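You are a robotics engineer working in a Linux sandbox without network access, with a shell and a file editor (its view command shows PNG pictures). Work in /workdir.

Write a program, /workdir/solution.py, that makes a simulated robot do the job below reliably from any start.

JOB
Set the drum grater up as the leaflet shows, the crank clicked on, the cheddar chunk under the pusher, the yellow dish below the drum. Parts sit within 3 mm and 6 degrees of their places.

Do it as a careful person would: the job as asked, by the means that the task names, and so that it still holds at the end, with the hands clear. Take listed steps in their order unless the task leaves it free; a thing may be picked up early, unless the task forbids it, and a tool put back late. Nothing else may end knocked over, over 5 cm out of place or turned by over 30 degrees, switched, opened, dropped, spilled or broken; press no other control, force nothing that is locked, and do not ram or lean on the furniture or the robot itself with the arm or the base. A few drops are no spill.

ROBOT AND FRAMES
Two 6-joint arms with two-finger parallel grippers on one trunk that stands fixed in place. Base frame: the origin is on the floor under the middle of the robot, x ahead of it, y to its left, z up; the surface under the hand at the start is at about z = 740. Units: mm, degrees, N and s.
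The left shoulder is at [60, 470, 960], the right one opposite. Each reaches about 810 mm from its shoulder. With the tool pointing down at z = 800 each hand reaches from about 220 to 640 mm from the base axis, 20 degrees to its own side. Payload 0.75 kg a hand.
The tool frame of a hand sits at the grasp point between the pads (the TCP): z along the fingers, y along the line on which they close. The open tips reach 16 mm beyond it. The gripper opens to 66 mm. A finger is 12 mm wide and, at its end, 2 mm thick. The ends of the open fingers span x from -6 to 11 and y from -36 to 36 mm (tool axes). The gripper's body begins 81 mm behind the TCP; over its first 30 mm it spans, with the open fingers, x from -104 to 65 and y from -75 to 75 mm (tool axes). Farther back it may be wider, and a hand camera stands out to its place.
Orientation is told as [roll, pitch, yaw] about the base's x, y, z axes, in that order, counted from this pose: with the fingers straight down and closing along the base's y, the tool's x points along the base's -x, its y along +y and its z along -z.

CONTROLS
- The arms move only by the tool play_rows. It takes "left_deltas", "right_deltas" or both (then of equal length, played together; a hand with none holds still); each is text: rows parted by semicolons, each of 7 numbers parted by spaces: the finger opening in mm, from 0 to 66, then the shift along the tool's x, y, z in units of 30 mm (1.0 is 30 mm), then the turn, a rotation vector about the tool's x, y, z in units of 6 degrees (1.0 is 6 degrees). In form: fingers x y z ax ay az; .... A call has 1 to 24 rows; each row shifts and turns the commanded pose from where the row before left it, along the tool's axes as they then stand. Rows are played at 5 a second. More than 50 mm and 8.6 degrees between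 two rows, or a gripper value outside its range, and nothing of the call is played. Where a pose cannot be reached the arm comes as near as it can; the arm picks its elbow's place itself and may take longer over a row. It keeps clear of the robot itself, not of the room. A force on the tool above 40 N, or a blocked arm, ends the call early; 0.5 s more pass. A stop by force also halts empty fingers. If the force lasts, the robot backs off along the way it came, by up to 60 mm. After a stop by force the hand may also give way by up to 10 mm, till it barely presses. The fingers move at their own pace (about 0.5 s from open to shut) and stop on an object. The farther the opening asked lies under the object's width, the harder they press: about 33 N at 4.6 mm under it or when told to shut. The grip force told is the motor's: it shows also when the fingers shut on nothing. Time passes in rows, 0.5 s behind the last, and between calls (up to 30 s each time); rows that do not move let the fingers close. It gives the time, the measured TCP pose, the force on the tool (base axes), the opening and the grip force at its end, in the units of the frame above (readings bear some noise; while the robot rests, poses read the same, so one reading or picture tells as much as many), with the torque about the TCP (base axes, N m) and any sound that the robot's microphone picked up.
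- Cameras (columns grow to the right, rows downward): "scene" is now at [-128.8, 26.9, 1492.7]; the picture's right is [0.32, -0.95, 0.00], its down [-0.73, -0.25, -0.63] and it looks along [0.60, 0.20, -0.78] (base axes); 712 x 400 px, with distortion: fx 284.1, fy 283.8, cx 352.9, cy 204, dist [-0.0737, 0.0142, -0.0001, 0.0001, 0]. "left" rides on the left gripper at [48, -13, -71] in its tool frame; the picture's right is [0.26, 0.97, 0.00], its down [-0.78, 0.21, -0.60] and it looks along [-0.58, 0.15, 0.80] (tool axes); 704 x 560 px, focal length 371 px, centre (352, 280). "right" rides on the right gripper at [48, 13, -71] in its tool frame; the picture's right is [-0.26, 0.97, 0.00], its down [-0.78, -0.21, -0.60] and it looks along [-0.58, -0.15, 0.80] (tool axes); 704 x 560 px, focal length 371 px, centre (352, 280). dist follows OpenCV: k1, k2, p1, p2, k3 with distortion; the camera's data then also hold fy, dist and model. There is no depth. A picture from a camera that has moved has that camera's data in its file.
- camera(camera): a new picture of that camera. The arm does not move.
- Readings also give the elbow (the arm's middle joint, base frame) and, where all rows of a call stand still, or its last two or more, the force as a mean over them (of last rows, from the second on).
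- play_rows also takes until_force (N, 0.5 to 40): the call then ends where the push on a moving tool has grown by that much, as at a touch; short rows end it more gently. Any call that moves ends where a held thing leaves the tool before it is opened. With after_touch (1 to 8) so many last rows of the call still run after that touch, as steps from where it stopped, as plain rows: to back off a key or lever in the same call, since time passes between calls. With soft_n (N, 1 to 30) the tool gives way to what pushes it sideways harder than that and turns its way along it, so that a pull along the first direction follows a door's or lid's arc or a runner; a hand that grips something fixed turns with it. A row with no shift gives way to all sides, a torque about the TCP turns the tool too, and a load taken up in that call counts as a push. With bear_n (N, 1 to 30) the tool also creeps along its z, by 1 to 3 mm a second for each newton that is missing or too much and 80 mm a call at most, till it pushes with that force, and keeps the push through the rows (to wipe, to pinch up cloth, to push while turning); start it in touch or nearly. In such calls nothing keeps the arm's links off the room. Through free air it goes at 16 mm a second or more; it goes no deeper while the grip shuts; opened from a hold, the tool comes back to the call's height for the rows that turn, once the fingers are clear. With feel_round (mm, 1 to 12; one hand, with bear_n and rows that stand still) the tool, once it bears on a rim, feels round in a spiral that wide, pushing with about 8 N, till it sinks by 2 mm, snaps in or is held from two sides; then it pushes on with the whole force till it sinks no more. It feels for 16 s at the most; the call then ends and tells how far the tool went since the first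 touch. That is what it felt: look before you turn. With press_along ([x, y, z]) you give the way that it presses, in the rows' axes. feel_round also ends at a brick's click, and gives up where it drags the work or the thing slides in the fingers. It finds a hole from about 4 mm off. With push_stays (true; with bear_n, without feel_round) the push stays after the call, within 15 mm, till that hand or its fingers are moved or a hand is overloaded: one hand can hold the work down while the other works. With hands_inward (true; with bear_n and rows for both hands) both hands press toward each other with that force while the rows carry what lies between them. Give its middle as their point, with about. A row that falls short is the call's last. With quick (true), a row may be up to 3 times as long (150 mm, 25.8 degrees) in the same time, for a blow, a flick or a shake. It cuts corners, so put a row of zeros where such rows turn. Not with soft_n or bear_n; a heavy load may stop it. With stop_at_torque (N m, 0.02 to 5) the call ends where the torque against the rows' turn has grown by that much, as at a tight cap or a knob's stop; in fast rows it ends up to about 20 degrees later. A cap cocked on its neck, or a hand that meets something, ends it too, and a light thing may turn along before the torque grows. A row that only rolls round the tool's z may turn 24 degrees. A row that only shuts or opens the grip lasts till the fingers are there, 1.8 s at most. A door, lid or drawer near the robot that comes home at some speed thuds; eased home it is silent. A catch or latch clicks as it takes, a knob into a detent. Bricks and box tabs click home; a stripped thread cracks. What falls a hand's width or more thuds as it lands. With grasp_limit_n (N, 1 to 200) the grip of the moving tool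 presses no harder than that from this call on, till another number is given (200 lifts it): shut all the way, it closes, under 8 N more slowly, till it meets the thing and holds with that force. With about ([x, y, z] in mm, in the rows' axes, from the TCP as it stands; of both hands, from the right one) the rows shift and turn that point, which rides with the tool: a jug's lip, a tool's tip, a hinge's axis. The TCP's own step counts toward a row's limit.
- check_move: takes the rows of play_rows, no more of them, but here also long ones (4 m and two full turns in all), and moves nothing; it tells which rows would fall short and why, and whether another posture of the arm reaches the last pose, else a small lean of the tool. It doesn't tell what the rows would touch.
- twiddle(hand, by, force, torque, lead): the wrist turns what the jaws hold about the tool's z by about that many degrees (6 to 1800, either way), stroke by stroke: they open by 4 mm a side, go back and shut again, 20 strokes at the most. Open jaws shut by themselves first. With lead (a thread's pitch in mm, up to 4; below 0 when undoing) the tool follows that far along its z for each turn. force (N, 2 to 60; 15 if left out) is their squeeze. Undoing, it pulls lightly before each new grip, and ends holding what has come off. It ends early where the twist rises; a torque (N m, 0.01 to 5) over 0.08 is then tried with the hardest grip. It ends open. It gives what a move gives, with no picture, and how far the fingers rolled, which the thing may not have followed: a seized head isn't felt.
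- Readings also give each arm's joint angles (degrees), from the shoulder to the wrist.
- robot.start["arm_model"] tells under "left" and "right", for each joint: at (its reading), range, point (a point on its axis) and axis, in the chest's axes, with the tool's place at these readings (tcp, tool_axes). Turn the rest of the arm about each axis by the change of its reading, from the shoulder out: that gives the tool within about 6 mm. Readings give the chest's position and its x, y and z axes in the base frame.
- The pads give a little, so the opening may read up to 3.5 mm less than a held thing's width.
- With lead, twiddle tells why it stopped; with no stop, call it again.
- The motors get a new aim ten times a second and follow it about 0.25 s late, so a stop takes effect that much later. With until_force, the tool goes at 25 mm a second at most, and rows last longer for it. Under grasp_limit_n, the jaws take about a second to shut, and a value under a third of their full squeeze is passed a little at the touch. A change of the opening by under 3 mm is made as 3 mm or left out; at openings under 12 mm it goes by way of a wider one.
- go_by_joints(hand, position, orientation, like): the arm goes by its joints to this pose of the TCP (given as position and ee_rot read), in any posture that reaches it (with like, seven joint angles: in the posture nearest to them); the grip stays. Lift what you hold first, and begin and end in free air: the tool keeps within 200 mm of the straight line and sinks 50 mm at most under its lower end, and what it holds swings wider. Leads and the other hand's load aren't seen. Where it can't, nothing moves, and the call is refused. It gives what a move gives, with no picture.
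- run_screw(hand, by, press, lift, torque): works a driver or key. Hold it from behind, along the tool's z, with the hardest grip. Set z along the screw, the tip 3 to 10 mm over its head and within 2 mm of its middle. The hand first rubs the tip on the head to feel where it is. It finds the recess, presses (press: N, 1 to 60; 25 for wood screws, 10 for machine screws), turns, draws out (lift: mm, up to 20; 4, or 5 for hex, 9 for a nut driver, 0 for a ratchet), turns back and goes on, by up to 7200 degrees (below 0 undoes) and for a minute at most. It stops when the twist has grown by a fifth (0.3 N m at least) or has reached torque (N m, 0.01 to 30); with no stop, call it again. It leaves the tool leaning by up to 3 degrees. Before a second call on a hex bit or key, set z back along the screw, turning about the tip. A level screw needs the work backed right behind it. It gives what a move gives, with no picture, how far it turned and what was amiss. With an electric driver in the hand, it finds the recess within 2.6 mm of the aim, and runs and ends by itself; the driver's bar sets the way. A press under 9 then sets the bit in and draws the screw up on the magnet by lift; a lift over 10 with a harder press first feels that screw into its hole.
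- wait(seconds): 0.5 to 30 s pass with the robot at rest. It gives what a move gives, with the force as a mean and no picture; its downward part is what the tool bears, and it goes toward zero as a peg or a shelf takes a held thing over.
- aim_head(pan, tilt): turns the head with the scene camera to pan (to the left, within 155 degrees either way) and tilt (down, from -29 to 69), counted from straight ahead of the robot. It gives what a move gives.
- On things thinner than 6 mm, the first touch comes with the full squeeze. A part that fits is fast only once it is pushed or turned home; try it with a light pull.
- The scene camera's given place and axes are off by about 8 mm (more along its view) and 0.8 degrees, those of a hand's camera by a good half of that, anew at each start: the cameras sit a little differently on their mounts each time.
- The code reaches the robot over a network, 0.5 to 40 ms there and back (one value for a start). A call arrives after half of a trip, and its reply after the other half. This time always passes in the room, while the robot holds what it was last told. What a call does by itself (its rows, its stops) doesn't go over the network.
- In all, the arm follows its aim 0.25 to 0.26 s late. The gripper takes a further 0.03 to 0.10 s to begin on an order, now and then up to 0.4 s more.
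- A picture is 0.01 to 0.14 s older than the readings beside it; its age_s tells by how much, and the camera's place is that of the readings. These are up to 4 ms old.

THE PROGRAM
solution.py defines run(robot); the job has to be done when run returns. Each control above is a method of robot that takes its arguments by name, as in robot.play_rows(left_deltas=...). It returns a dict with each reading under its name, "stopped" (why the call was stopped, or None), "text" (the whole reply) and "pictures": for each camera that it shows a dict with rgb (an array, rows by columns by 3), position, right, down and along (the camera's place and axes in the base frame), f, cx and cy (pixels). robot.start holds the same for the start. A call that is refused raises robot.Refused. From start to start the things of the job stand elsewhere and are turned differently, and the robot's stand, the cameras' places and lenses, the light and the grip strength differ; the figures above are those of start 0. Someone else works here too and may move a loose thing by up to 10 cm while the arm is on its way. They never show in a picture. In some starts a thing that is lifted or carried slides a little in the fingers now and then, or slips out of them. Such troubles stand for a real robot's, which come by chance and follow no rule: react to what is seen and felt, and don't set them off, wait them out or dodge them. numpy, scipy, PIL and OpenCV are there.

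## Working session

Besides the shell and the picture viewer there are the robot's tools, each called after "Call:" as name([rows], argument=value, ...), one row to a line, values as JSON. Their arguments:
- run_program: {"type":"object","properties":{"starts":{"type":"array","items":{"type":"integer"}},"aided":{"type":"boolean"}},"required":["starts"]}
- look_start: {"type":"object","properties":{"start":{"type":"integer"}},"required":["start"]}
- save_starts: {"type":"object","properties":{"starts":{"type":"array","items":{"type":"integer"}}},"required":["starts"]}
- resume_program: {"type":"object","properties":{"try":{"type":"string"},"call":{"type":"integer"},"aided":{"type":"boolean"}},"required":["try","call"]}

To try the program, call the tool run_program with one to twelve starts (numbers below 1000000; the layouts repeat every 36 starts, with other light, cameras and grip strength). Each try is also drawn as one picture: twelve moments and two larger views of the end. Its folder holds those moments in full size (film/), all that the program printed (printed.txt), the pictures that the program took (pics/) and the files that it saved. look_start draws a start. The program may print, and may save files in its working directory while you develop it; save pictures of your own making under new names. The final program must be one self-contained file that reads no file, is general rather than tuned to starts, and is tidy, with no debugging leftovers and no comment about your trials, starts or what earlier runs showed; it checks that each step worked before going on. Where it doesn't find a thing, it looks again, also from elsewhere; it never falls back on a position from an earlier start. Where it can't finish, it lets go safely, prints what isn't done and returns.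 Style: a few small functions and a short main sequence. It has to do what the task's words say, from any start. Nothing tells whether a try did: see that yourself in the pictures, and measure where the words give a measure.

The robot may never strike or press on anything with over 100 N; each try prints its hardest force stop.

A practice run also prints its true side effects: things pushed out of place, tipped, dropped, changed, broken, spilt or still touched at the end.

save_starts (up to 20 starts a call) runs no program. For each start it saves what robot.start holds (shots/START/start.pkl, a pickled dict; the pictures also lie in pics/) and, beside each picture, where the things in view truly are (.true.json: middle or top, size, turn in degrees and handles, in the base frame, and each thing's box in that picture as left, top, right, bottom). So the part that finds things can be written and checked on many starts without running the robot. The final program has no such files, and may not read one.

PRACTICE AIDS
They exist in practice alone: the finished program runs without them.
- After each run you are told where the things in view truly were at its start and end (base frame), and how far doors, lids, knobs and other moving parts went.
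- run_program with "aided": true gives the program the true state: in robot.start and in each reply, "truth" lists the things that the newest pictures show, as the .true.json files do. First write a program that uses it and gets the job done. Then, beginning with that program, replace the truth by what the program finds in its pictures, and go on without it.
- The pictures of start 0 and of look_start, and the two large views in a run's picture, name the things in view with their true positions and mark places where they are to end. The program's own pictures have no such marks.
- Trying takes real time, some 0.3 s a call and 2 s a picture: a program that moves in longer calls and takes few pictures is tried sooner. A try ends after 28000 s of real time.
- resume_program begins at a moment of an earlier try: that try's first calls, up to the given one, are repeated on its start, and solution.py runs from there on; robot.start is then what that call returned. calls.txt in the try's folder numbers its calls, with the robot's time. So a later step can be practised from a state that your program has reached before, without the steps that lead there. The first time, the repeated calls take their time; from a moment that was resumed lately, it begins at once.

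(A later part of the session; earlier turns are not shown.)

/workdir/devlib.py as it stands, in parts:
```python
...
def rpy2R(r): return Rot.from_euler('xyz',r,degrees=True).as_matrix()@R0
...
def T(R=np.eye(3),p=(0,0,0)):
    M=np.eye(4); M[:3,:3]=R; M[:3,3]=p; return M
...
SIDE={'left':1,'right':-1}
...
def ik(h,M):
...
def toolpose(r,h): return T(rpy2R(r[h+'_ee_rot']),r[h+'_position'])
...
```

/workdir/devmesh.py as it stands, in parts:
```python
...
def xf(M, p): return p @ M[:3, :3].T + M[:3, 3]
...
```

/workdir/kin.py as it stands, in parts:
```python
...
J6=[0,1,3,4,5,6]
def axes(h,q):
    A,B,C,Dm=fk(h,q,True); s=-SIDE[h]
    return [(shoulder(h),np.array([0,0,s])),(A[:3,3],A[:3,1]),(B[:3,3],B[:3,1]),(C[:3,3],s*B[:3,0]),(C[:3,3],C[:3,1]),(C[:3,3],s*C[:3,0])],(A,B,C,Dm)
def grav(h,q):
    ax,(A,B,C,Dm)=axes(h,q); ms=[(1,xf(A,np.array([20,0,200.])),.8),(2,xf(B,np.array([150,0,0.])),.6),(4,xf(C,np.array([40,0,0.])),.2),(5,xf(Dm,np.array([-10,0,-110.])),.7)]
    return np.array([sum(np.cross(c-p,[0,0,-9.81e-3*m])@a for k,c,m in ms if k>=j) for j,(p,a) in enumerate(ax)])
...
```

```bash
cd /workdir; cat devlib.py devarm.py devmesh.py devmodels.py
```

```text
import numpy as np, pickle, json, cv2
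from scipy.spatial.transform import Rotation as Rot
R0=np.diag([-1.,1,-1])
def rpy2R(r): return Rot.from_euler('xyz',r,degrees=True).as_matrix()@R0
def R2rpy(R): return Rot.from_matrix(R@R0).as_euler('xyz',degrees=True)
def rv(v): return Rot.from_rotvec(v,degrees=True).as_matrix()
def unit(v): v=np.asarray(v,float); return v/np.linalg.norm(v)
def T(R=np.eye(3),p=(0,0,0)):
    M=np.eye(4); M[:3,:3]=R; M[:3,3]=p; return M
inv=np.linalg.inv
SIDE={'left':1,'right':-1}
def shoulder(h): return np.array([60,470*SIDE[h],960.])
def fk(h,q,all=False):
    s=-SIDE[h]
    A=T(rv([0,0,s*q[0]])@rv([0,q[1],0]),shoulder(h))
    B=A@T(rv([0,q[3]-90,0]),[60,0,300])
    C=B@T(rv([s*q[4],0,0])@rv([0,q[5],0]),[300,0,0])
    D=C@T(rv([s*q[6],0,0])@np.array([[0,0,1.],[0,1,0],[-1,0,0]]),[200,0,0])
    return (A,B,C,D) if all else D
def ik(h,M):
    s=-SIDE[h]; w=M[:3,3]-200*M[:3,2]-shoulder(h)
    a=np.degrees(np.arctan2(w[1],w[0])); r=np.hypot(w[0],w[1]); d=np.linalg.norm(w); L=np.hypot(60,300)
    if d>L+300-1 or d<60: return None
    el=np.degrees(np.arctan2(w[2],r)); al=np.degrees(np.arccos((L*L+d*d-9e4)/(2*L*d))); be=np.degrees(np.arccos((9e4+d*d-L*L)/(600*d)))
    q2=90-el-al-11.31; pit=be-el; q4=pit+90-q2
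    Rb=rv([0,0,a])@rv([0,pit,0]); W=Rb.T@M[:3,:3]@np.array([[0,0,1.],[0,1,0],[-1,0,0]]).T
    e=Rot.from_matrix(W).as_euler('XYX',degrees=True)
    return np.array([s*a,q2,0,q4,s*e[0],e[1],s*e[2]])
def mount(h):
    s=SIDE[h]
    al=unit([-0.5792,0.1552*s,0.8]); ri=unit([0.2588*s,0.9659,0]); dn=np.cross(al,ri)
    return T(np.c_[ri,dn,al],[48,-13*s,-71])
def campose(p): return T(np.c_[p['right'],p['down'],p['along']],p['position'])
def toolpose(r,h): return T(rpy2R(r[h+'_ee_rot']),r[h+'_position'])
def lookat(h,cam,tgt,pix=(352,150),roll=0):
    """tool pose with camera at cam, target at pixel pix, the picture's down pointing up/away"""
    d=unit(np.subtract(tgt,cam)); c=unit([(pix[0]-352)/370.8,(pix[1]-280)/370.8,1])
    rad=np.subtract(cam,shoulder(h)); rad[2]=0
    up=unit(np.array([0,0,1.])+0.7*unit(rad)) if d[2]<-0.8 else np.array([0,0,1.])
    x=unit(np.cross(up,d)); A=np.c_[x,np.cross(d,x),d]@rv([0,0,roll])
    x=unit(np.cross([0,1,0],c)); B=np.c_[x,np.cross(c,x),c]
    return T(A@B.T,cam)@inv(mount(h))
def okq(q): return q is not None and -100<q[1]<68 and 14<q[3]<170 and abs(q[5])<120 and abs(q[4])<170 and abs(q[6])<170
class Arm:
    def __init__(s,robot,h): s.robot=robot; s.h=h; s.g=66; s.cmd=None; s.r=robot.start; s.log=[]
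    def sync(s,M):
        p=[round(float(x),2) for x in M[:3,3]]; o=[round(float(x),2) for x in R2rpy(M[:3,:3])]
        s.r=s.robot.go_by_joints(hand=s.h,position=p,orientation=o,like=[float(x) for x in ik(s.h,M)]); s.cmd=T(rpy2R(o),p); s.note()
    def note(s): s.log.append((s.cmd.copy(),{k:v for k,v in s.r.items() if k not in('truth','pictures')}))
    def pose(s): return toolpose(s.r,s.h)
    def rows(s,Ms,**kw):
        while Ms:
            rows=[]
            for M in Ms[:24]:
                D=inv(s.cmd)@M; v=np.round(np.r_[D[:3,3]/30,Rot.from_matrix(D[:3,:3]).as_rotvec(degrees=True)/6],4)
                s.cmd=s.cmd@T(rv(v[3:]*6),v[:3]*30); rows.append('%.1f '%s.g+' '.join('%.4f'%x for x in v))
            Ms=Ms[24:]
            s.r=s.robot.play_rows(**{s.h+'_deltas':';'.join(rows)},**kw); s.note()
            if s.r['stopped']: print('STOP',s.r['stopped']); break
        return s.r
    def go(s,M,step=30,turn=7,hold=0,**kw):
        A=s.cmd; w=Rot.from_matrix(M[:3,:3]@A[:3,:3].T).as_rotvec(degrees=True); d=M[:3,3]-A[:3,3]
        n=int(max(1,np.ceil(np.linalg.norm(d)/step),np.ceil(np.linalg.norm(w)/turn)))
        return s.rows([T(rv(w*k/n)@A[:3,:3],A[:3,3]+d*k/n) for k in range(1,n+1)]+[M]*hold,**kw)
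def Tw(d): return T(np.eye(3),d)
def loft(rings, pose=np.eye(4), k=7):
    """Triangles of a solid whose sections are rounded boxes (half x, half y, corner radius, z)."""
    a = np.concatenate([np.linspace(q, q + 1, k) for q in range(4)]) * np.pi / 2
    sx, sy = np.repeat([1, -1, -1, 1], k), np.repeat([1, 1, -1, -1], k)
    v = np.array([np.c_[sx * (x - r) + r * np.cos(a), sy * (y - r) + r * np.sin(a), 0 * a + z] for x, y, r, z in rings])
    v = v @ pose[:3, :3].T + pose[:3, 3]
    w = np.roll(v, -1, 1)
    return np.concatenate([np.stack([v[:-1], w[:-1], w[1:]], 2), np.stack([v[:-1], w[1:], v[1:]], 2)]).reshape(-1, 3, 3)
def lathe(profile, pose=np.eye(4), k=9):
    return loft([(r, r, r, z) for r, z in profile], pose, k)
def block(x, y, r, z0, z1, pose=np.eye(4), k=4):
    return loft([(0, 0, 0, z0), (x, y, r, z0), (x, y, r, z1), (0, 0, 0, z1)], pose, k if r else 2)
def sleeve(x, y, r, xi, yi, z0, z1, pose=np.eye(4)):
    return loft([(xi, yi, 0, z0), (x, y, r, z0), (x, y, r, z1), (xi, yi, 0, z1), (xi, yi, 0, z0)], pose, 4)

class Mesh:
    def __init__(self, solids):
        self.raw = np.concatenate(solids)
        tri = self.raw
        n = np.cross(tri[:, 1] - tri[:, 0], tri[:, 2] - tri[:, 0])
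        area = np.linalg.norm(n, axis=1)
        self.keep = area > 1e-4
        self.tri, self.normal = tri[self.keep], n[self.keep] / area[self.keep, None]
        owner = np.repeat(np.arange(len(solids)), [len(s) for s in solids])[self.keep]
        self.owner=owner
        _, ids = np.unique(np.c_[np.round(self.tri.reshape(-1, 3), 3) + 0., np.repeat(owner, 3)], axis=0, return_inverse=True)
        ids = ids.reshape(-1, 3); seen = {}; edges = []
        for f, t in enumerate(ids):
            for j in range(3):
                key = (t[j], t[(j + 1) % 3])
                if key[::-1] in seen:
                    g = seen[key[::-1]]
                    if self.normal[f] @ self.normal[g] < 0.9999: edges.append((f, j, g))
                seen[key] = f
        self.f, self.j, self.g = np.array(edges).T
        self.sharp = np.sum(self.normal[self.f] * self.normal[self.g], 1) < 0.8
    def ends(self, raw=None):
        tri = self.tri if raw is None else raw[self.keep]
        return tri[self.f, self.j], tri[self.f, (self.j + 1) % 3]
def xf(M, p): return p @ M[:3, :3].T + M[:3, 3]
def hidden(P, tris, margin=1.0):
    """camera-frame points P behind any of camera-frame triangles"""
    a, b, c = tris[:, 0], tris[:, 1], tris[:, 2]
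    n = np.cross(b - a, c - a); d = np.sum(n * a, 1); m = d < 0
    a, b, c, n, d = a[m], b[m], c[m], n[m], d[m]
    P = P.astype(np.float32)
    ins = (P @ np.cross(a, b).T.astype(np.float32) <= 0) & (P @ np.cross(b, c).T.astype(np.float32) <= 0) & (P @ np.cross(c, a).T.astype(np.float32) <= 0)
    k = 1 - margin / np.linalg.norm(P, axis=1)
    return (ins & ((P * k[:, None]) @ n.T < d)).any(1)
def samples(mesh, C, f=370.8, step=4, others=None, sharp=True):
    """visible edge points: edge index, fraction, is silhouette. C: object->camera"""
    eye = inv(C)[:3, 3]
    front = np.sum(mesh.normal * (eye - mesh.tri[:, 0]), 1) > 0
    sil = front[mesh.f] != front[mesh.g]
    e = np.flatnonzero(sil | (mesh.sharp & front[mesh.f] & sharp))
    a, b = mesh.ends(); A, B = xf(C, a[e]), xf(C, b[e])
    L = np.linalg.norm(A[:, :2] / np.maximum(A[:, 2:],10) - B[:, :2] / np.maximum(B[:, 2:],10), axis=1) * f
    cum = np.cumsum(L); s = np.arange(step / 2, cum[-1], step); i = np.searchsorted(cum, s); t = 1 - (cum[i] - s) / L[i]
    P = A[i] + (B - A)[i] * t[:, None]
    tr = xf(C, mesh.tri)
    if others is not None: tr = np.concatenate([tr, others])
    ok = (P[:,2]>10)&~hidden(P, tr)
    return e[i][ok], t[ok], sil[e[i]][ok]
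def proj(P, f=370.8, c=(352, 280)): return P[..., :2] / P[..., 2:] * f + np.array(c) - 0.5
def feat(rgb): return cv2.GaussianBlur(rgb.astype(np.float32), (0, 0), 0.7)
def profiles(img, uv, n, R):
    s = np.arange(-R - 1, R + 1.01, 0.5); t = np.c_[-n[:, 1], n[:, 0]]; acc = 0
    for o in (-1.5, 0, 1.5):
        q = (uv[:, None] + n[:, None] * s[None, :, None] + t[:, None] * o).astype(np.float32)
        acc = acc + cv2.remap(img, q[..., 0], q[..., 1], cv2.INTER_LINEAR, borderMode=cv2.BORDER_REPLICATE) / 3
    d = (acc[:, 3:] - acc[:, :-3]) / (acc.mean(1, keepdims=True) + 25)
    m = d.mean(2, keepdims=True)
    return (s[3:] + s[:-3]) / 2, np.sqrt(np.sum((d - m) ** 2, 2) * 2 + m[..., 0] ** 2)
def match(img, uv, n, R, sig):
    s, g = profiles(img, uv, n, R)
    pk = (g[:, 1:-1] > g[:, :-2]) & (g[:, 1:-1] >= g[:, 2:]); gg = g[:, 1:-1]
    sc = pk * gg / (gg + 0.06) * np.exp(-s[1:-1] ** 2 / (2 * sig ** 2))
    k = sc.argmax(1) + 1; i = np.arange(len(uv)); a, b, c = g[i, k - 1], g[i, k], g[i, k + 1]
    off = s[k] + 0.25 * (a - c) / np.minimum(a - 2 * b + c, -1e-6)
    return np.clip(off,-R,R), np.clip((b - 0.02) / 0.06, 0, 1) * (sc.max(1) > 0)
def se3(v): return T(Rot.from_rotvec(v[3:6], degrees=True).as_matrix(), v[:3])
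AX=T(rv([0,90,0]))
def base(p): return [block(100,52,p['r'],0,p['t'],k=7),lathe([(p['ro'],p['t']),(p['ro'],p['rh']),(p['ri'],p['rh']),(p['ri'],p['t'])],T(p=[p['rx'],0,0])),
    loft([(p['sx'],p['sy'],p['sr'],p['t']),(p['sx'],p['sy'],p['sr'],40),(p['ix'],p['iy'],0,40),(p['ix'],p['iy'],0,p['t'])],T(p=[p['cx'],0,0]),4)]
def housing(p): return [lathe([(p['Ri'],-40),(p['R'],-40),(p['R'],40),(p['h'],40),(p['h'],36),(p['Ri'],36),(p['Ri'],-40)],T(p=[0,0,p['az']])@AX),
    loft([(p['cx'],p['cy'],p['cr'],p['az']+22),(p['cx'],p['cy'],p['cr'],101),(p['ix'],p['iy'],0,101),(p['ix'],p['iy'],0,p['az']+22)],T(p=[p['co'],0,0]),4),
    loft([(15.5,13.5,0,20),(15.5,13.5,0,0),(p['sx'],p['sy'],p['sr'],0),(p['sx'],p['sy'],p['sr'],p['az']-24)],T(p=[p['so'],0,0]),4)]
def drum(p): return [lathe([(25,60),(25,0),(p['r0'],0),(p['r0'],p['z0']),(p['r1'],p['z0']),(p['r1'],p['z1']),(p['r2'],p['z1']),(p['r2'],p['z2']-p['ch']),(p['r2']-p['ch'],p['z2']),(0,p['z2'])]),
    lathe([(p['rb'],p['z2']),(p['rb'],p['z3']),(0,p['z3'])],k=5),block(p['hx'],p['hy'],0,p['z3'],110)]
def column(p): return [loft([(0,0,0,0),(15-p['c'],13-p['c'],0,0),(15,13,0,p['c']),(15,13,0,75-p['c']),(15-p['c'],13-p['c'],0,75),(0,0,0,75)],k=2)]
def cheddar(p): return [block(p['x'],p['y'],0,0,42)]
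def pusher(p): return [block(p['x'],p['y'],0,0,p['z']),block(26,22,p['r'],p['z'],66)]
def chute(p): return [loft([(p['jx'],p['jy'],0,0),(28.5,24.5,p['r'],0),(28.5,24.5,p['r'],p['z']),(p['x'],p['y'],p['r2'],p['z']),(p['x'],p['y'],p['r2'],60),(p['ix'],p['iy'],0,60),(p['ix'],p['iy'],0,p['z2']),(p['jx'],p['jy'],0,p['z2']),(p['jx'],p['jy'],0,0)],k=4)]
def dish(p): return [lathe([(0,0),(p['r0'],0),(p['r1'],43),(p['r2'],43),(p['r3'],p['z']),(0,p['z'])])]
def crank(p): return [loft([(0,0,0,p['d']),(p['s'],p['s2'],0,p['d']),(p['s'],p['s2'],0,0),(p['hx'],p['hy'],p['hr'],0),(p['hx'],p['hy'],p['hr'],p['hz']),(0,0,0,p['hz'])],k=5),
    block((p['L']+p['e']-5)/2,p['w'],p['wr'],p['a0'],p['a1'],T(p=[(p['L']+p['e']+5)/2,0,0]),k=5),
    lathe([(p['k0'],p['a1']),(p['k1'],p['kz']),(p['k2'],46),(0,46)],T(p=[p['L'],0,0]),k=6)]
PAR={'base':dict(r=28,t=14,ro=38,ri=35,rh=18,rx=-50,sx=21,sy=19,sr=2,ix=15.5,iy=13.5,cx=35),
'housing':dict(R=33.3,Ri=29,h=7.5,az=53,cx=25,cy=21,cr=2,ix=21,iy=17,co=0,sx=19.5,sy=17.5,sr=2,so=0),
'drum':dict(r0=28,z0=11,r1=27,z1=82,r2=28,z2=88,ch=2,rb=7,z3=93,hx=4.5,hy=4.5),
'column':dict(c=1.2),'cheddar':dict(x=19,y=15),'pusher':dict(x=20,y=16,z=58,r=7),
'chute':dict(jx=25.5,jy=21.5,r=2,z=12,x=24,y=20,r2=2,ix=21,iy=17,z2=9),'dish':dict(r0=34,r1=42,r2=40,r3=32,z=3),
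'crank':dict(d=15,s=4.9,s2=4.9,hx=12,hy=12,hr=8,hz=18,L=70,e=9,w=8,wr=7.5,a0=0,a1=8,k0=7,k1=10,kz=40,k2=7)}
FN=dict(base=base,housing=housing,drum=drum,column=column,cheddar=cheddar,pusher=pusher,chute=chute,dish=dish,crank=crank)
NAMES={'grater base':'base','grater housing':'housing','shredding drum':'drum','grater column':'column','cheddar chunk':'cheddar','food pusher':'pusher','feed chute':'chute','yellow dish':'dish','grater crank':'crank'}
```

View /workdir/start0/pics/000_scene.png

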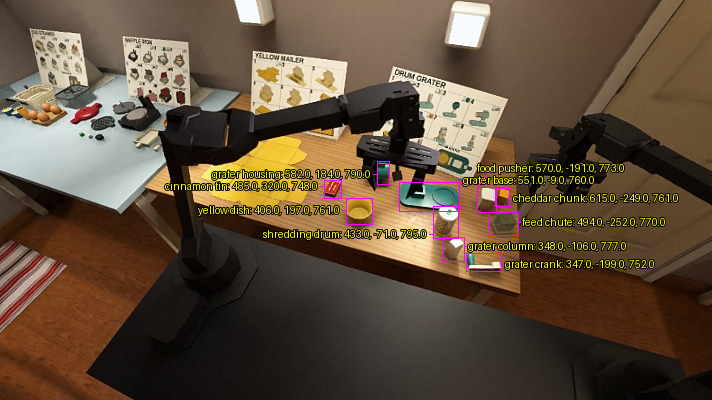

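```bash
cd /workdir; cat kin.py fing.py fitdev.py p_tour.py up.py tab.py; ls v | head -80; cat shots/0/pics/000_scene.true.json | head -80
```

```text
from fitdev import *
import sys
D=pickle.load(open('D.pkl','rb'))
def log6(E): return np.r_[E[:3,3],Rot.from_matrix(E[:3,:3]).as_rotvec(degrees=True)]
def ad(M):
    R,p=M[:3,:3],M[:3,3]; K=np.array([[0,-p[2],p[1]],[p[2],0,-p[0]],[-p[1],p[0],0]])*np.pi/180
    return np.block([[R,K@R],[np.zeros((3,3)),R]])
J6=[0,1,3,4,5,6]
def axes(h,q):
    A,B,C,Dm=fk(h,q,True); s=-SIDE[h]
    return [(shoulder(h),np.array([0,0,s])),(A[:3,3],A[:3,1]),(B[:3,3],B[:3,1]),(C[:3,3],s*B[:3,0]),(C[:3,3],C[:3,1]),(C[:3,3],s*C[:3,0])],(A,B,C,Dm)
def grav(h,q):
    ax,(A,B,C,Dm)=axes(h,q); ms=[(1,xf(A,np.array([20,0,200.])),.8),(2,xf(B,np.array([150,0,0.])),.6),(4,xf(C,np.array([40,0,0.])),.2),(5,xf(Dm,np.array([-10,0,-110.])),.7)]
    return np.array([sum(np.cross(c-p,[0,0,-9.81e-3*m])@a for k,c,m in ms if k>=j) for j,(p,a) in enumerate(ax)])
def design(o,feats):
    h=o['h']; Tm=toolpose(o['r'],h); q=ik(h,Tm); ax,fr=axes(h,q); Cn=inv(campose(o['pic']))
    Cn=inv(Tm@MT[h])
    Jq=np.stack([ad(Cn)@np.r_[np.cross(p,a)*np.pi/180,a] for p,a in ax],1); g=grav(h,q); dq=(ik(h,o['cmd'])-q)[J6]
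    cols=[Jq,np.eye(6)]; sig=[[.5,.7,1,3,3,4],[4,4,4,.5,.5,.5]]
    if 'g' in feats: cols.append(Jq[:,1:]*g[1:]); sig.append([.2,.3,1,1,3])
    if 'sg' in feats: cols.append(Jq[:,1:]*np.tanh(g[1:]/np.array([.3,.2,.1,.1,.05]))); sig.append([.5,.5,1,1,1])
    if 'b' in feats: cols.append(Jq*np.tanh(dq/.3)); sig.append([.3]*6)
    if 'base' in feats: cols.append(ad(Cn@T(p=shoulder(h)))); sig.append([2,2,2,.3,.3,.3])
    if 'len' in feats: cols.append(np.stack([np.r_[Cn[:3,:3]@v,0,0,0] for v in (fr[0][:3,2],fr[1][:3,0],fr[1][:3,1])],1)); sig.append([2,2,2])
    if 'sc' in feats: cols.append(Jq*np.radians(q[J6]-[45,30,80,0,60,0])); sig.append([.5]*6)
    if 'ecc' in feats: cols+= [Jq*np.sin(np.radians(q[J6])),Jq*np.cos(np.radians(q[J6]))]; sig+=[[.5]*6]*2
    if 'ecc2' in feats: cols+= [Jq*np.sin(2*np.radians(q[J6])),Jq*np.cos(2*np.radians(q[J6]))]; sig+=[[.5]*6]*2
    return np.hstack(cols),np.concatenate(sig),log6(Cn@inv(o['C'])),Cn,Jq,g,dq,q
MT={h:np.array(m) for h,m in dict(left=[[0.2558,-0.7757,-0.5769,48],[0.9667,0.2051,0.1529,-12.7],[0,-0.5968,0.8024,-71],[0,0,0,1]],right=[[-0.2558,-0.7757,-0.5769,48],[0.9667,-0.2051,-0.1529,12.7],[0,-0.5968,0.8024,-71],[0,0,0,1]]).items()}
for h in MT: MT[h][:3,:3]=Rot.from_matrix(MT[h][:3,:3]).as_matrix()
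def fitall(feats,verbose=0,reinit=False):
    loo=[]
    for s in (24,15,12):
        for h in SIDE:
            V=[o for o in D if o['s']==s and o['h']==h]; X=[design(o,feats) for o in V]; w=np.array([o['q']>.3 for o in V])*1.+1e-4
            Ws=[inv(inv(o['H']/20+np.eye(6)*1e-3)+np.diag([.3,.3,.3,.1,.1,.1])**2) for o in V]
            def solve(w):
                return np.linalg.solve(sum(k*x[0].T@W@x[0] for x,W,k in zip(X,Ws,w))+np.diag(X[0][1]**-2.),sum(k*x[0].T@W@x[2] for x,W,k in zip(X,Ws,w)))
            for it in range(15):
                th=solve(w); r=np.array([x[2]-x[0]@th for x in X]); m=np.array([e@W@e for e,W in zip(r,Ws)]); w=1/(1+m/(3*np.median(m)))**2
            for i,o in enumerate(V):
                w2=w.copy(); w2[i]=0; e=X[i][2]-X[i][0]@solve(w2); o['res']=e
                loo.append(ad(MT[h])@e)
                if verbose>1: print(o['n'],round(o['q'],2),'res q',np.linalg.solve(X[i][4],r[i]),'tool',ad(MT[h])@r[i],'g',X[i][5][3:],'dq',X[i][6])
                if reinit and (w[i]<.4 or o['q']<.3 or reinit=='all'): o['C']=inv(se3(X[i][0]@th))@X[i][3]
            if verbose: print(s,h,th)
    print(feats,np.median(np.abs(loo),0)*1.48)
if __name__=='__main__':
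    for f in ([],['g'],['sg'],['b'],['base'],['len'],['sc'],['ecc'],['g','sg'],['g','sg','b'],['g','sg','b','ecc'],['g','sg','b','base','len','ecc']): fitall(f)
    fitall(['g','sg','b'],1,reinit=True); pickle.dump(D,open('D.pkl','wb'))
from kin import *
def wedge(secs):
    v=np.array([[[x1,y0,z],[x1,y1,z],[x0,y1,z],[x0,y0,z]] for x0,x1,y0,y1,z in secs],float); w=np.roll(v,-1,1)
    s=np.concatenate([np.stack([v[:-1],w[:-1],w[1:]],2),np.stack([v[:-1],w[1:],v[1:]],2)]).reshape(-1,3,3)
    return np.concatenate([s,v[0][[[0,2,1],[0,3,2]]],v[-1][[[0,1,2],[0,2,3]]]])
def fingers(p,g):
    a=wedge([(p['bx0'],p['bx1'],p['by0'],p['by1'],-50),(p['mx0'],p['mx1'],p['my0'],p['my1'],-20),(p['tx0'],p['tx1'],p['ty0'],p['ty1'],p['tz'])])+[0,g/2*p['k'],0]
    return [a,(a*[1,-1,1])[:,::-1]]
FP={'bx0': -26, 'bx1': 22, 'by0': 5, 'by1': 33, 'mx0': -15.5, 'mx1': 15.35, 'my0': 3, 'my1': 17.5, 'tx0': -2.58, 'tx1': 7.34, 'ty0': -0.02, 'ty1': 1.9, 'tz': 17.5, 'k': 1.0}
if __name__=='__main__':
    V=[];K={}
    for s in range(36):
        d=pickle.load(open(f'shots/{s}/start.pkl','rb'))
        for h in SIDE: V.append(((s,h),d['pictures'][h]['rgb'],d[h+'_finger_gap'])); K[s,h]=inv(MT[h])
    for i,o in enumerate(pickle.load(open('runs/009_start24/hand.pkl','rb'))):
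        for h in SIDE:
            if (i>5 or h=='right') and o['r'][h+'_finger_gap']>15: V.append(((24,h),o[h]['rgb'],o['r'][h+'_finger_gap']))
    keys=list(K); pk=list(FP); N=len(keys)*6+len(pk); X=np.zeros((len(keys),6)); ims={}
    KIN={(24,'left'):[5.57,-1.36,1.97,0.21,-0.25,-0.24],(24,'right'):[1.44,-1.3,-6.22,0.28,0.27,0.2],(15,'left'):[-5.43,-1.02,2.33,0.22,0.17,0.27],(15,'right'):[2.89,-4.07,-4.83,0.04,-0.18,-0.23],(12,'left'):[4.53,2.35,9.18,0.23,0.1,-0.03],(12,'right'):[-0.87,3.84,7.89,-0.19,0.09,0.04]}
    G=np.stack(np.meshgrid(*[np.arange(-12,12.1,1.)]*3),-1).reshape(-1,3)
    for k,rgb,gap in V[:72]:
        m=Mesh(fingers(FP,gap)); C=K[k]; e,t,sil=samples(m,C,step=10,sharp=False); a,b=m.ends(); P=a[e]+(b-a)[e]*t[:,None]; P=xf(C,P[P[:,2]>-25])
        im=cv2.GaussianBlur(np.log(rgb.max(2).astype(np.float32)+25),(0,0),2.5); g=np.hypot(cv2.Sobel(im,cv2.CV_32F,1,0),cv2.Sobel(im,cv2.CV_32F,0,1)); g=g/(g+.5)*(cv2.erode(rgb.max(2),np.ones((9,9)))<110)
        uv=proj(P[None]+G[:,None]).round().astype(int); S=g[np.clip(uv[...,1],0,559),np.clip(uv[...,0],0,703)].mean(1); X[keys.index(k),:3]=G[S.argmax()]
    for R,sig in [(12,6)]*8+[(5,2.5)]*10:
        H=np.zeros((N,N)); g=np.zeros(N); qs=[]
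        for vi,(k,rgb,gap) in enumerate(V):
            m=Mesh(fingers(FP,gap)); C=se3(X[keys.index(k)])@K[k]; img=feat(rgb)
            e,t,sil=samples(m,C,step=6,sharp=False); a,b=m.ends(); P=a[e]+(b-a)[e]*t[:,None]; uv=proj(xf(C,P)); dd=proj(xf(C,P+(b-a)[e]*.001))-uv; dd/=np.linalg.norm(dd,axis=1)[:,None]; nn=np.c_[-dd[:,1],dd[:,0]]
            ok=(uv[:,0]>3)&(uv[:,0]<700)&(uv[:,1]<556)&(P[:,2]>-42); e,t,P,uv,nn=e[ok],t[ok],P[ok],uv[ok],nn[ok]
            off,w=match(img,uv,nn,R,sig); d=lambda Q:np.sum((proj(Q)-uv)*nn,1)/.01
            J=[d(xf(se3(np.eye(6)[j]*.01)@C,P)) for j in range(6)]; i=keys.index(k); idx=list(range(i*6,i*6+6))+list(range(N-len(pk),N))
            for a in pk:
                p=dict(FP); p[a]+=.01; A,B=m.ends(np.concatenate(fingers(p,gap))); J.append(d(xf(C,A[e]+(B-A)[e]*t[:,None])))
            J=np.stack(J,1); ww=w/(1+(off/(sig*.4))**2)/10; H[np.ix_(idx,idx)]+=J.T@(J*ww[:,None]); g[idx]+=J.T@(ww*off); qs.append(np.mean(abs(off)<1)); ims[vi]=(rgb,uv)
        pr=np.r_[np.tile(np.array([4,4,4,.3,.3,.3])**-2.,len(keys)),np.full(len(pk),.3)]; pr[N-len(pk)+pk.index('k')]=1e9; g[:N-len(pk)]-=pr[:N-len(pk)]*X.ravel()
        for k,v in KIN.items():
            i=keys.index(k)*6; w=np.array([.7,.7,.7,.2,.2,.2])**-2; pr[i:i+6]+=w; g[i:i+6]+=w*(-np.array(v)-X[i//6])
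        x=np.linalg.solve(H+np.diag(pr),g); X+=x[:N-len(pk)].reshape(-1,6)
        for j,a in enumerate(pk): FP[a]=round(float(FP[a]+x[N-len(pk)+j]),2)
    print(np.mean(qs),np.sort(qs)[:8],FP); print(X.mean(0),X.std(0))
    for s in (24,15,12):
        for h in SIDE: print(s,h,-X[keys.index((s,h))])
    cv2.imwrite('v/a.png',np.vstack([np.hstack([overlay((255*(ims[i][0]/255.)**.6).astype(np.uint8),ims[i][1])[100:] for i in r]) for r in ((0,3),(len(V)-5,len(V)-8))]))
exec(open('devlib.py').read()); exec(open('devmesh.py').read()); exec(open('devmodels.py').read())
import os
np.set_printoptions(precision=2,suppress=True,linewidth=200)
if os.path.exists('par.json'): PAR.update(json.load(open('par.json')))
def meshes(): return {n:Mesh(FN[n](PAR[n])) for n in FN}
def truthpose(t,flip=1):
    n=NAMES[t['name']]; c=np.array(t['centre'])
    if n=='crank':
        R=rv([0,0,t['yaw']])@rv([flip*t['tilt'],0,0]); return T(R,c)@T(p=[-33.5,0,-23])
    return T(rv([0,0,t['yaw']]),[c[0],c[1],740])
def edgepts(mesh,C,step=4,others=None):
    e,t,sil=samples(mesh,C,step=step,others=others); a,b=mesh.ends(); P=a[e]+(b-a)[e]*t[:,None]; D=(b-a)[e]; D/=np.linalg.norm(D,axis=1)[:,None]
    uv=proj(xf(C,P)); d=proj(xf(C,P+D*.1))-uv; d/=np.linalg.norm(d,axis=1)[:,None]+1e-9
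    ok=(uv[:,0]>3)&(uv[:,0]<700)&(uv[:,1]>3)&(uv[:,1]<556)
    return e[ok],t[ok],P[ok],uv[ok],np.c_[-d[:,1],d[:,0]][ok]
def fingermask(rgb,h):
    m=np.zeros((560,704),np.uint8)
    polys=[np.array([[704,190],[465,170],[468,200],[650,560],[704,560]]),np.array([[0,335],[208,232],[236,268],[175,560],[0,560]])]
    for p in polys: cv2.fillPoly(m,[p if h=='right' else np.c_[704-p[:,0],p[:,1]-12]],1)
    return cv2.dilate(m,np.ones((25,25)))>0
def overlay(rgb,uvs,sc=1):
    im=cv2.resize(rgb[...,::-1].copy(),None,fx=sc,fy=sc,interpolation=cv2.INTER_CUBIC)
    for u in uvs: cv2.circle(im,tuple(np.round(((u+.5)*sc-.5)*16).astype(int)),14,(255,0,255),-1,cv2.LINE_AA,4)
    return im
def fitcam(img,fm,objs,MS,C,sched):
    """C world->camera"""
    for R,sig in sched:
        Ps,uvs,ns=[],[],[]
        for n,W in objs.items():
            if xf(C,W[:3,3])[2]<60: continue
            e,t,P,uv,nn=edgepts(MS[n],C@W); ok=~fm[uv[:,1].astype(int),uv[:,0].astype(int)]
            Ps.append(xf(C@W,P[ok])); uvs.append(uv[ok]); ns.append(nn[ok])
        P,uv,nn=map(np.concatenate,(Ps,uvs,ns))
        if R is None:
            gx,gy=[cv2.GaussianBlur(cv2.Sobel(img,cv2.CV_32F,*k),(0,0),2) for k in((1,0),(0,1))]; best=-1
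            for rot in (-4,-2,0,2,4):
                u=proj(xf(se3([0,0,0,0,0,rot]),P)); S=np.zeros((41,41))
                sh=np.arange(-40,41,2); U=np.clip((u[::3,0,None,None]+sh[None,None]).astype(int),0,703); V=np.clip((u[::3,1,None,None]+sh[None,:,None]).astype(int),0,559)
                g=np.linalg.norm(gx[V,U]*nn[::3,0,None,None,None]+gy[V,U]*nn[::3,1,None,None,None],axis=3); S=(g/(g+.3)).sum(0)
                if S.max()>best: best=S.max(); i,j=np.unravel_index(S.argmax(),S.shape); c=proj(P.mean(0))-[352,280]; D=se3([0,0,0,-np.degrees(sh[i]/370.8/(1+(c[1]/370.8)**2)),np.degrees(sh[j]/370.8/(1+(c[0]/370.8)**2)),rot])
            C=D@C; continue
        off,w=match(img,uv,nn,R,sig); tgt=uv+nn*off[:,None]; x=np.zeros(6)
        res=lambda x:np.sum((proj(xf(se3(x),P))-tgt)*nn,1)
        for it in range(3):
            r=res(x); J=np.stack([(res(x+np.eye(6)[k]*.01)-r)/.01 for k in range(6)],1); ww=w/(1+(r/(sig*.4))**2)
            x-=np.linalg.solve(J.T@(J*ww[:,None])+np.eye(6)*.05,J.T@(ww*r)+.05*x)
        C=se3(x)@C
    r=res(x); return C,np.mean(w*(abs(r)<1)),uv
def safe(h,M): return okq(ik(h,M)) and M[2,3]>868 and M[0,3]<640 and M[2,2]<0.1 and min(xf(M,np.array([[x,y,-81] for x in(-104,65) for y in(-75,75)]))[:,2])>870
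def jointgo(A,M):
    q0,q1=ik(A.h,A.cmd),ik(A.h,M); n=int(max(2,np.abs(q1-q0).max()/2.5))
    P=[fk(A.h,q0+(q1-q0)*k/n) for k in range(1,n+1)]
    lift=max([0]+[(885-p[2,3])/np.sin(np.pi*(k+1)/n) for k,p in enumerate(P[n//5:-n//5-1],n//5)])
    P=[Tw([0,0,lift*np.sin(np.pi*(k+1)/n)])@p for k,p in enumerate(P)]
    A.rows(P+[M]*2)
def run(robot):
    out=[]
    truth={t['name']:t for t in robot.start['truth']}
    A={h:Arm(robot,h) for h in SIDE}
    PK={h:T(rpy2R([0,0,-20*SIDE[h]]),[300,400*SIDE[h],1060]) for h in SIDE}
    for h in SIDE: A[h].sync(PK[h])
    p=robot.camera(camera='scene'); out.append(dict(h='scene',n='all',r=A['right'].r,pic=p['pictures']['scene'],truth=p['truth']))
    rng=np.random.default_rng(int(truth['grater base']['centre'][0]))
    for h in ('left','right'):
        jobs=[]
        for n,t in truth.items():
            if n not in NAMES: continue
            c=np.array(t['centre']); got=[]
            for k in range(300):
                el=rng.uniform(35,88); dist=rng.uniform(140,230) if n!='grater base' else rng.uniform(200,300)
                rad=c-shoulder(h); a=np.arctan2(-rad[1],-rad[0])+np.radians(rng.uniform(-80,80))
                d=np.array([np.cos(a)*np.cos(np.radians(el)),np.sin(a)*np.cos(np.radians(el)),np.sin(np.radians(el))])
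                M=lookat(h,c+dist*d,c,(352+rng.uniform(-60,60),rng.uniform(110,170)),rng.uniform(-25,25))
                if safe(h,M) and ik(h,M)[5]>20 and abs(ik(h,M)[4])<70 and all(d@g<0.93 for g in got):
                    got.append(d); jobs.append((n,M))
                    if len(got)>=(4 if n in('grater base','grater crank','feed chute') else 2): break
        for n,M in jobs:
            jointgo(A[h],M)
            p=robot.camera(camera=h)
            out.append(dict(h=h,n=NAMES[n],r={k:v for k,v in A[h].r.items() if k not in('text',)},pic=p['pictures'][h],truth=p['truth'],cmd=M))
        jointgo(A[h],PK[h])
    pickle.dump(out,open('tour.pkl','wb')); print(len(out))
import sys,cv2,numpy as np
# up.py out scale cols file[:x0,y0,x1,y1][:r] ...
out,sc,cols=sys.argv[1],float(sys.argv[2]),int(sys.argv[3]); ims=[]
for a in sys.argv[4:]:
    p=a.split(':'); im=cv2.imread(p[0])
    for q in p[1:]:
        if q=='r': im=im[::-1,::-1]
        elif q=='g': im=(255*(im/255.)**0.55).astype(np.uint8)
        else: x0,y0,x1,y1=map(int,q.split(',')); im=im[y0:y1,x0:x1]
    ims.append(cv2.resize(np.ascontiguousarray(im),None,fx=sc,fy=sc,interpolation=cv2.INTER_CUBIC if sc>=1 else cv2.INTER_AREA))
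H=max(i.shape[0] for i in ims);W=max(i.shape[1] for i in ims);rows=-(-len(ims)//cols)
o=np.zeros((H*rows,W*cols,3),np.uint8)
for k,i in enumerate(ims): o[k//cols*H:k//cols*H+i.shape[0],k%cols*W:k%cols*W+i.shape[1]]=i
cv2.imwrite(out,o)
import json,pickle,collections
import numpy as np
D=collections.defaultdict(list)
for s in range(36):
    th={}
    for c in ('scene','left','right'):
        for t in json.load(open(f'shots/{s}/pics/000_{c}.true.json'))['things']:
            th[t['name']]=t
    d=pickle.load(open(f'shots/{s}/start.pkl','rb'))
    for n,t in th.items(): D[n].append((s,t))
    print(s,d['left_position'],d['right_position'],d['head pan, tilt'],d['chest position'],[round(d['pictures'][c]['f'],1) for c in ('scene','left','right')], len(th))
for n,l in D.items():
    print(n)
    print('  '+' | '.join(f"{s}:{t['centre'][0]:.0f},{t['centre'][1]:.0f},{t['centre'][2]:.0f} y{t['yaw']:.0f}"+(f" t{t['tilt']}" if t['tilt'] else '') for s,t in l))
    print('  sizes',set(tuple(t['size']) for s,t in l), set(k for s,t in l for k in t))
a.png
b.png
{"time_s": 0.0, "things": [{"name": "grater base", "centre": [551.0, -9.0, 760.0], "size": [200.0, 104.0, 40.0], "yaw": 99.0, "tilt": 0, "foot_top_z": [740.0, 780.0], "box": [399, 182, 459, 211]}, {"name": "grater column", "centre": [348.0, -106.0, 777.0], "size": [30.0, 26.0, 75.0], "yaw": 136.0, "tilt": 0, "foot_top_z": [740.0, 815.0], "box": [443, 237, 464, 261]}, {"name": "grater housing", "centre": [582.0, 184.0, 790.0], "size": [80.0, 67.0, 101.0], "yaw": 103.0, "tilt": 0, "foot_top_z": [740.0, 841.0], "box": [377, 161, 389, 184]}, {"name": "shredding drum", "centre": [433.0, -71.0, 795.0], "size": [56.0, 56.0, 110.0], "yaw": 1.0, "tilt": 0, "foot_top_z": [740.0, 850.0], "box": [433, 206, 458, 238]}, {"name": "cheddar chunk",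 "centre": [615.0, -249.0, 761.0], "size": [38.0, 30.0, 42.0], "yaw": 172.0, "tilt": 0, "foot_top_z": [740.0, 782.0], "box": [495, 188, 509, 206]}, {"name": "feed chute", "centre": [494.0, -252.0, 770.0], "size": [57.0, 49.0, 60.0], "yaw": -68.0, "tilt": 0, "foot_top_z": [740.0, 800.0], "box": [489, 212, 518, 235]}, {"name": "food pusher", "centre": [570.0, -191.0, 773.0], "size": [52.0, 44.0, 66.0], "yaw": 180.0, "tilt": 0, "foot_top_z": [740.0, 806.0], "box": [477, 187, 496, 212]}, {"name": "yellow dish", "centre": [406.0, 197.0, 761.0], "size": [86.0, 84.0, 43.0], "yaw": -33.0, "tilt": 0, "foot_top_z": [740.0, 783.0], "box": [346, 198, 372, 224]}, {"name": "grater crank", "centre": [347.0, -199.0, 752.0], "size": [91.0, 24.0, 46.0], "yaw": 104.0, "tilt": 86, "foot_top_z": [737.0, 768.0], "box": [466, 253, 501, 271]}, {"name": "cinnamon tin", "centre": [485.0, 320.0, 748.0], "size": [62.0, 42.0, 17.0], "yaw": 0.0, "tilt": 0, "foot_top_z": [740.0, 757.0], "box": [324, 180, 341, 198]}]}
```

```bash
cd /workdir; python3 up.py v/a.png 1 2 start0/pics/000_left.png:r start0/pics/000_right.png:r; ls runs/004_start0/pics runs/005_start0/pics runs/006_start0/pics runs/002_start1; cat runs/006_start0/calls.txt | head -20; cat runs/009_start24/calls.txt | head
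```

```text
runs/002_start1:
pics

runs/004_start0/pics:
000_left.json
000_left.png
000_right.json
000_right.png
000_scene.json
000_scene.png

runs/005_start0/pics:
000_left.json
000_left.png
000_right.json
000_right.png
000_scene.json
000_scene.png
003_right.json
003_right.png
005_right.json
005_right.png
009_right.json
009_right.png
012_right.json
012_right.png

runs/006_start0/pics:
000_left.json
000_left.png
000_right.json
000_right.png
000_scene.json
000_scene.png
006_left.json
006_left.png
010_left.json
010_left.png
014_left.json
014_left.png
017_left.json
017_left.png
022_left.json
022_left.png
027_left.json
027_left.png
032_left.json
032_left.png
036_left.json
036_left.png
042_right.json
042_right.png
046_right.json
046_right.png
051_right.json
051_right.png
055_right.json
055_right.png
060_right.json
060_right.png
065_right.json
065_right.png
068_right.json
068_right.png
073_right.json
073_right.png
078_right.json
078_right.png
083_right.json
083_right.png
088_right.json
088_right.png
092_right.json
092_right.png
1 1.4 s go_by_joints
2 3.0 s go_by_joints
3 4.9 s go_by_joints
4 6.4 s wait
5 6.4 s camera
6 7.3 s go_by_joints
7 8.9 s go_by_joints
8 10.4 s wait
9 10.4 s camera
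10 13.0 s go_by_joints
11 14.5 s wait
12 14.5 s camera
13 16.4 s go_by_joints
14 17.9 s wait
15 17.9 s camera
16 18.8 s go_by_joints
17 20.6 s go_by_joints
18 22.1 s wait
19 22.1 s camera
20 23.0 s go_by_joints
1 1.4 s go_by_joints
2 2.5 s go_by_joints
3 7.1 s play_rows
4 8.4 s play_rows
5 8.4 s camera
6 8.4 s camera
7 12.2 s play_rows
8 12.2 s camera
9 12.2 s camera
10 13.9 s play_rows
```

View /workdir/v/a.png

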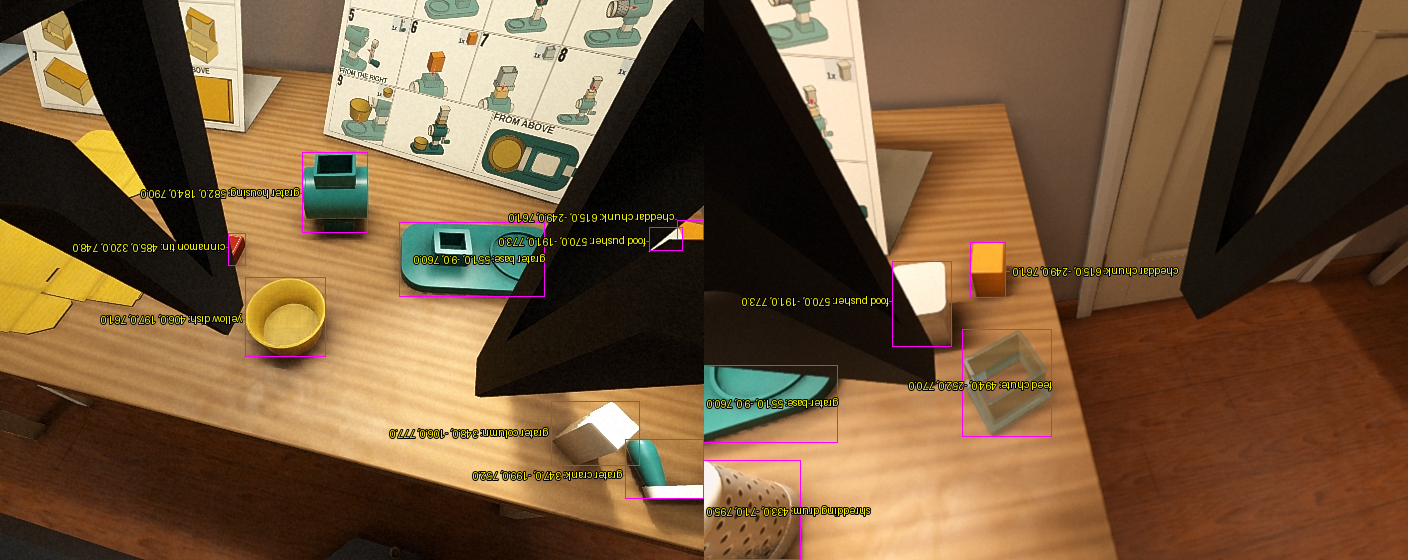

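```bash
cd /workdir; cat p_fric.py; ls runs/007_start4; cat > t.py <<'E'
from kin import *
X=[]
for o in D:
    h=o['h']; r=o['r']; Tm=toolpose(r,h); q=ik(h,Tm); ax,fr=axes(h,q)
    F=np.array(r.get(h+'_mean force',r[h+'_force'])); M=np.array(r[h+'_wrist_torque'])
    tau=np.array([a@(np.cross((Tm[:3,3]-p)/1000,F)+M) for p,a in ax])
    dq=(ik(h,o['cmd'])-q)[J6]
    # lever arms
    ax,(A,B,C,Dm)=axes(h,q)
    lev=lambda P:np.array([np.cross(P-p,[0,0,-1e-3])@a for p,a in ax])
    X.append((o['s'],h,dq,tau,lev(B[:3,3]),lev(C[:3,3]),lev(Tm[:3,3]),lev(xf(Tm,np.array([-100.,0,0]))),grav(h,q)))
for j in range(6):
    y=np.array([x[2][j] for x in X]); 
    A=np.array([[x[3][j],x[4][j]*(j==1),x[5][j]*(j in(1,2)),x[6][j]-x[5][j],x[7][j]-x[6][j],1] for x in X])
    c=np.linalg.lstsq(A,y,rcond=1e-6)[0]; print(j,c,'res',np.std(y-A@c).round(3),'std dq',y.std().round(2))
    for s in (24,15,12):
        for h in SIDE:
            t=np.array([x[3][j] for x in X if x[0]==s and x[1]==h]); print('    ',s,h,np.percentile(t*c[0],[5,25,50,75,95]))
E
python3 t.py
```

```text
def run(robot):
    L,R=Arm(robot,'left'),Arm(robot,'right')
    L.sync(T(rpy2R([0,0,0]),[300,350,1050])); R.sync(T(rpy2R([0,0,0]),[300,-350,1050]))
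    out=[]
    for y,z in((100,900),(100,830),(30,830),(30,900)):
        for back in (150,180,200):
            M=lookat('left',[745+(z-830)*.3-back,y+35,z+back*.45],[745+(z-830)*.3,y,z],(352,150))
            if okq(ik('left',M)) and M[2,3]>865:
                L.go(Tw([0,0,40])@M); L.go(M,hold=2); robot.camera(camera='left'); break
    L.go(Tw([-50,0,60])@L.cmd); L.go(T(rpy2R([0,0,0]),[300,350,1050]))
    M0=T(rpy2R([0,-25,40]),[470,-50,930]); R.go(M0,hold=3); q0=ik('right',M0)
    R.log=[]
    for j in (0,1,3,4,5,6):
        st=0.25 if j<4 else 0.5
        for k in list(range(1,7))+list(range(5,-7,-1))+list(range(-5,1)):
            q=q0.copy(); q[j]+=k*st; R.go(fk('right',q))
    pickle.dump(R.log,open('fric.pkl','wb'))
calls.txt
film
film.png
fric.pkl
pics
printed.txt
solution.py
0 [-0.08  0.    0.    0.    0.    0.01] res 0.272 std dq 0.28
     24 left [-0.14 -0.05 -0.    0.03  0.07]
     24 right [-0.05 -0.02  0.02  0.06  0.09]
     15 left [-0.14 -0.06 -0.    0.03  0.09]
     15 right [-0.11 -0.08 -0.02  0.04  0.11]
     12 left [-0.04 -0.01  0.01  0.04  0.11]
     12 right [-0.09 -0.07 -0.01  0.05  0.11]
1 [  0.12 -11.78   9.46  -0.59  -1.47  -3.13] res 0.666 std dq 0.69
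     24 left [-0.02  0.01  0.05  0.18  0.25]
     24 right [-0.17 -0.04  0.04  0.13  0.18]
     15 left [-0.08 -0.02  0.06  0.12  0.24]
     15 right [-0.07  0.03  0.06  0.18  0.24]
     12 left [-0.16 -0.02  0.03  0.09  0.19]
     12 right [-0.11 -0.02  0.01  0.06  0.13]
2 [ -0.1   -0.   -10.24  -1.19   0.44   2.25] res 0.441 std dq 0.61
     24 left [-0.4  -0.33 -0.27  0.24  0.29]
     24 right [-0.33 -0.2  -0.05  0.17  0.28]
     15 left [-0.42 -0.33  0.08  0.26  0.34]
     15 right [-0.4  -0.33 -0.22  0.26  0.3 ]
     12 left [-0.33 -0.29  0.07  0.26  0.32]
     12 right [-0.31 -0.13  0.19  0.3   0.35]
3 [ 0.35 -0.   -0.   -4.47  0.57  0.07] res 0.211 std dq 0.35
     24 left [-0.1  -0.07 -0.03  0.05  0.09]
     24 right [-0.06 -0.02  0.01  0.02  0.08]
     15 left [-0.14 -0.09 -0.    0.07  0.15]
     15 right [-0.11 -0.04  0.06  0.09  0.11]
     12 left [-0.09 -0.05  0.    0.08  0.15]
     12 right [-0.1  -0.06 -0.01  0.03  0.09]
4 [ 0.01  0.   -0.   -2.16 -0.22 -0.01] res 0.272 std dq 0.29
     24 left [-0.02 -0.02  0.02  0.04  0.04]
     24 right [-0.03 -0.02  0.    0.02  0.03]
     15 left [-0.03 -0.02  0.    0.03  0.04]
     15 right [-0.03 -0.02  0.02  0.03  0.04]
     12 left [-0.03 -0.02 -0.    0.03  0.03]
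     12 right [-0.04 -0.03 -0.02  0.02  0.03]
5 [-4.46  0.    0.   -0.   -1.86 -0.06] res 0.269 std dq 0.45
     24 left [-0.33 -0.18  0.17  0.27  0.41]
     24 right [-0.35 -0.16  0.3   0.46  0.61]
     15 left [-0.47 -0.32 -0.13  0.33  0.59]
     15 right [-0.44 -0.36 -0.21  0.3   0.54]
     12 left [-0.47 -0.33  0.12  0.37  0.52]
     12 right [-0.48 -0.39  0.12  0.3   0.42]
```

```bash
cd /workdir; cat > t.py <<'E'
from kin import *
L=pickle.load(open('runs/007_start4/fric.pkl','rb'))
M0=T(rpy2R([0,-25,40]),[470,-50,930]); q0=ik('right',M0)
W,H=1500,260; im=np.full((H*6,W,3),255,np.uint8)
C=np.array([(ik('right',c)-q0)[J6] for c,r in L]); Q=np.array([(ik('right',toolpose(r,'right'))-q0)[J6] for c,r in L])
TA=[]
for c,r in L:
    h='right';Tm=toolpose(r,h); q=ik(h,Tm); ax,fr=axes(h,q); F=np.array(r[h+'_force']); M=np.array(r[h+'_wrist_torque'])
    TA.append([a@(np.cross((Tm[:3,3]-p)/1000,F)+M) for p,a in ax])
TA=np.array(TA)
for j in range(6):
    sc=50 if j<3 else 35
    for v in (-2,-1,0,1,2): cv2.line(im,(0,int(H*j+H/2-v*sc)),(W,int(H*j+H/2-v*sc)),(220,220,220),1)
    for a,col in ((C[:,j],(255,0,0)),(Q[:,j]-np.median(Q[:,j]),(0,0,255)),(TA[:,j]*(.5 if j<3 else 3),(0,160,0))):
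        p=np.c_[np.arange(len(a))*10+10,H*j+H/2-a*sc].astype(np.int32); cv2.polylines(im,[p],False,col,1,cv2.LINE_AA)
        for u in p: cv2.circle(im,tuple(map(int,u)),2,col,-1)
cv2.imwrite('v/a.png',im); print(np.median(Q,0))
E
python3 t.py
```

```text
[-0.06  1.04  0.44  0.1   0.22 -0.08]
```

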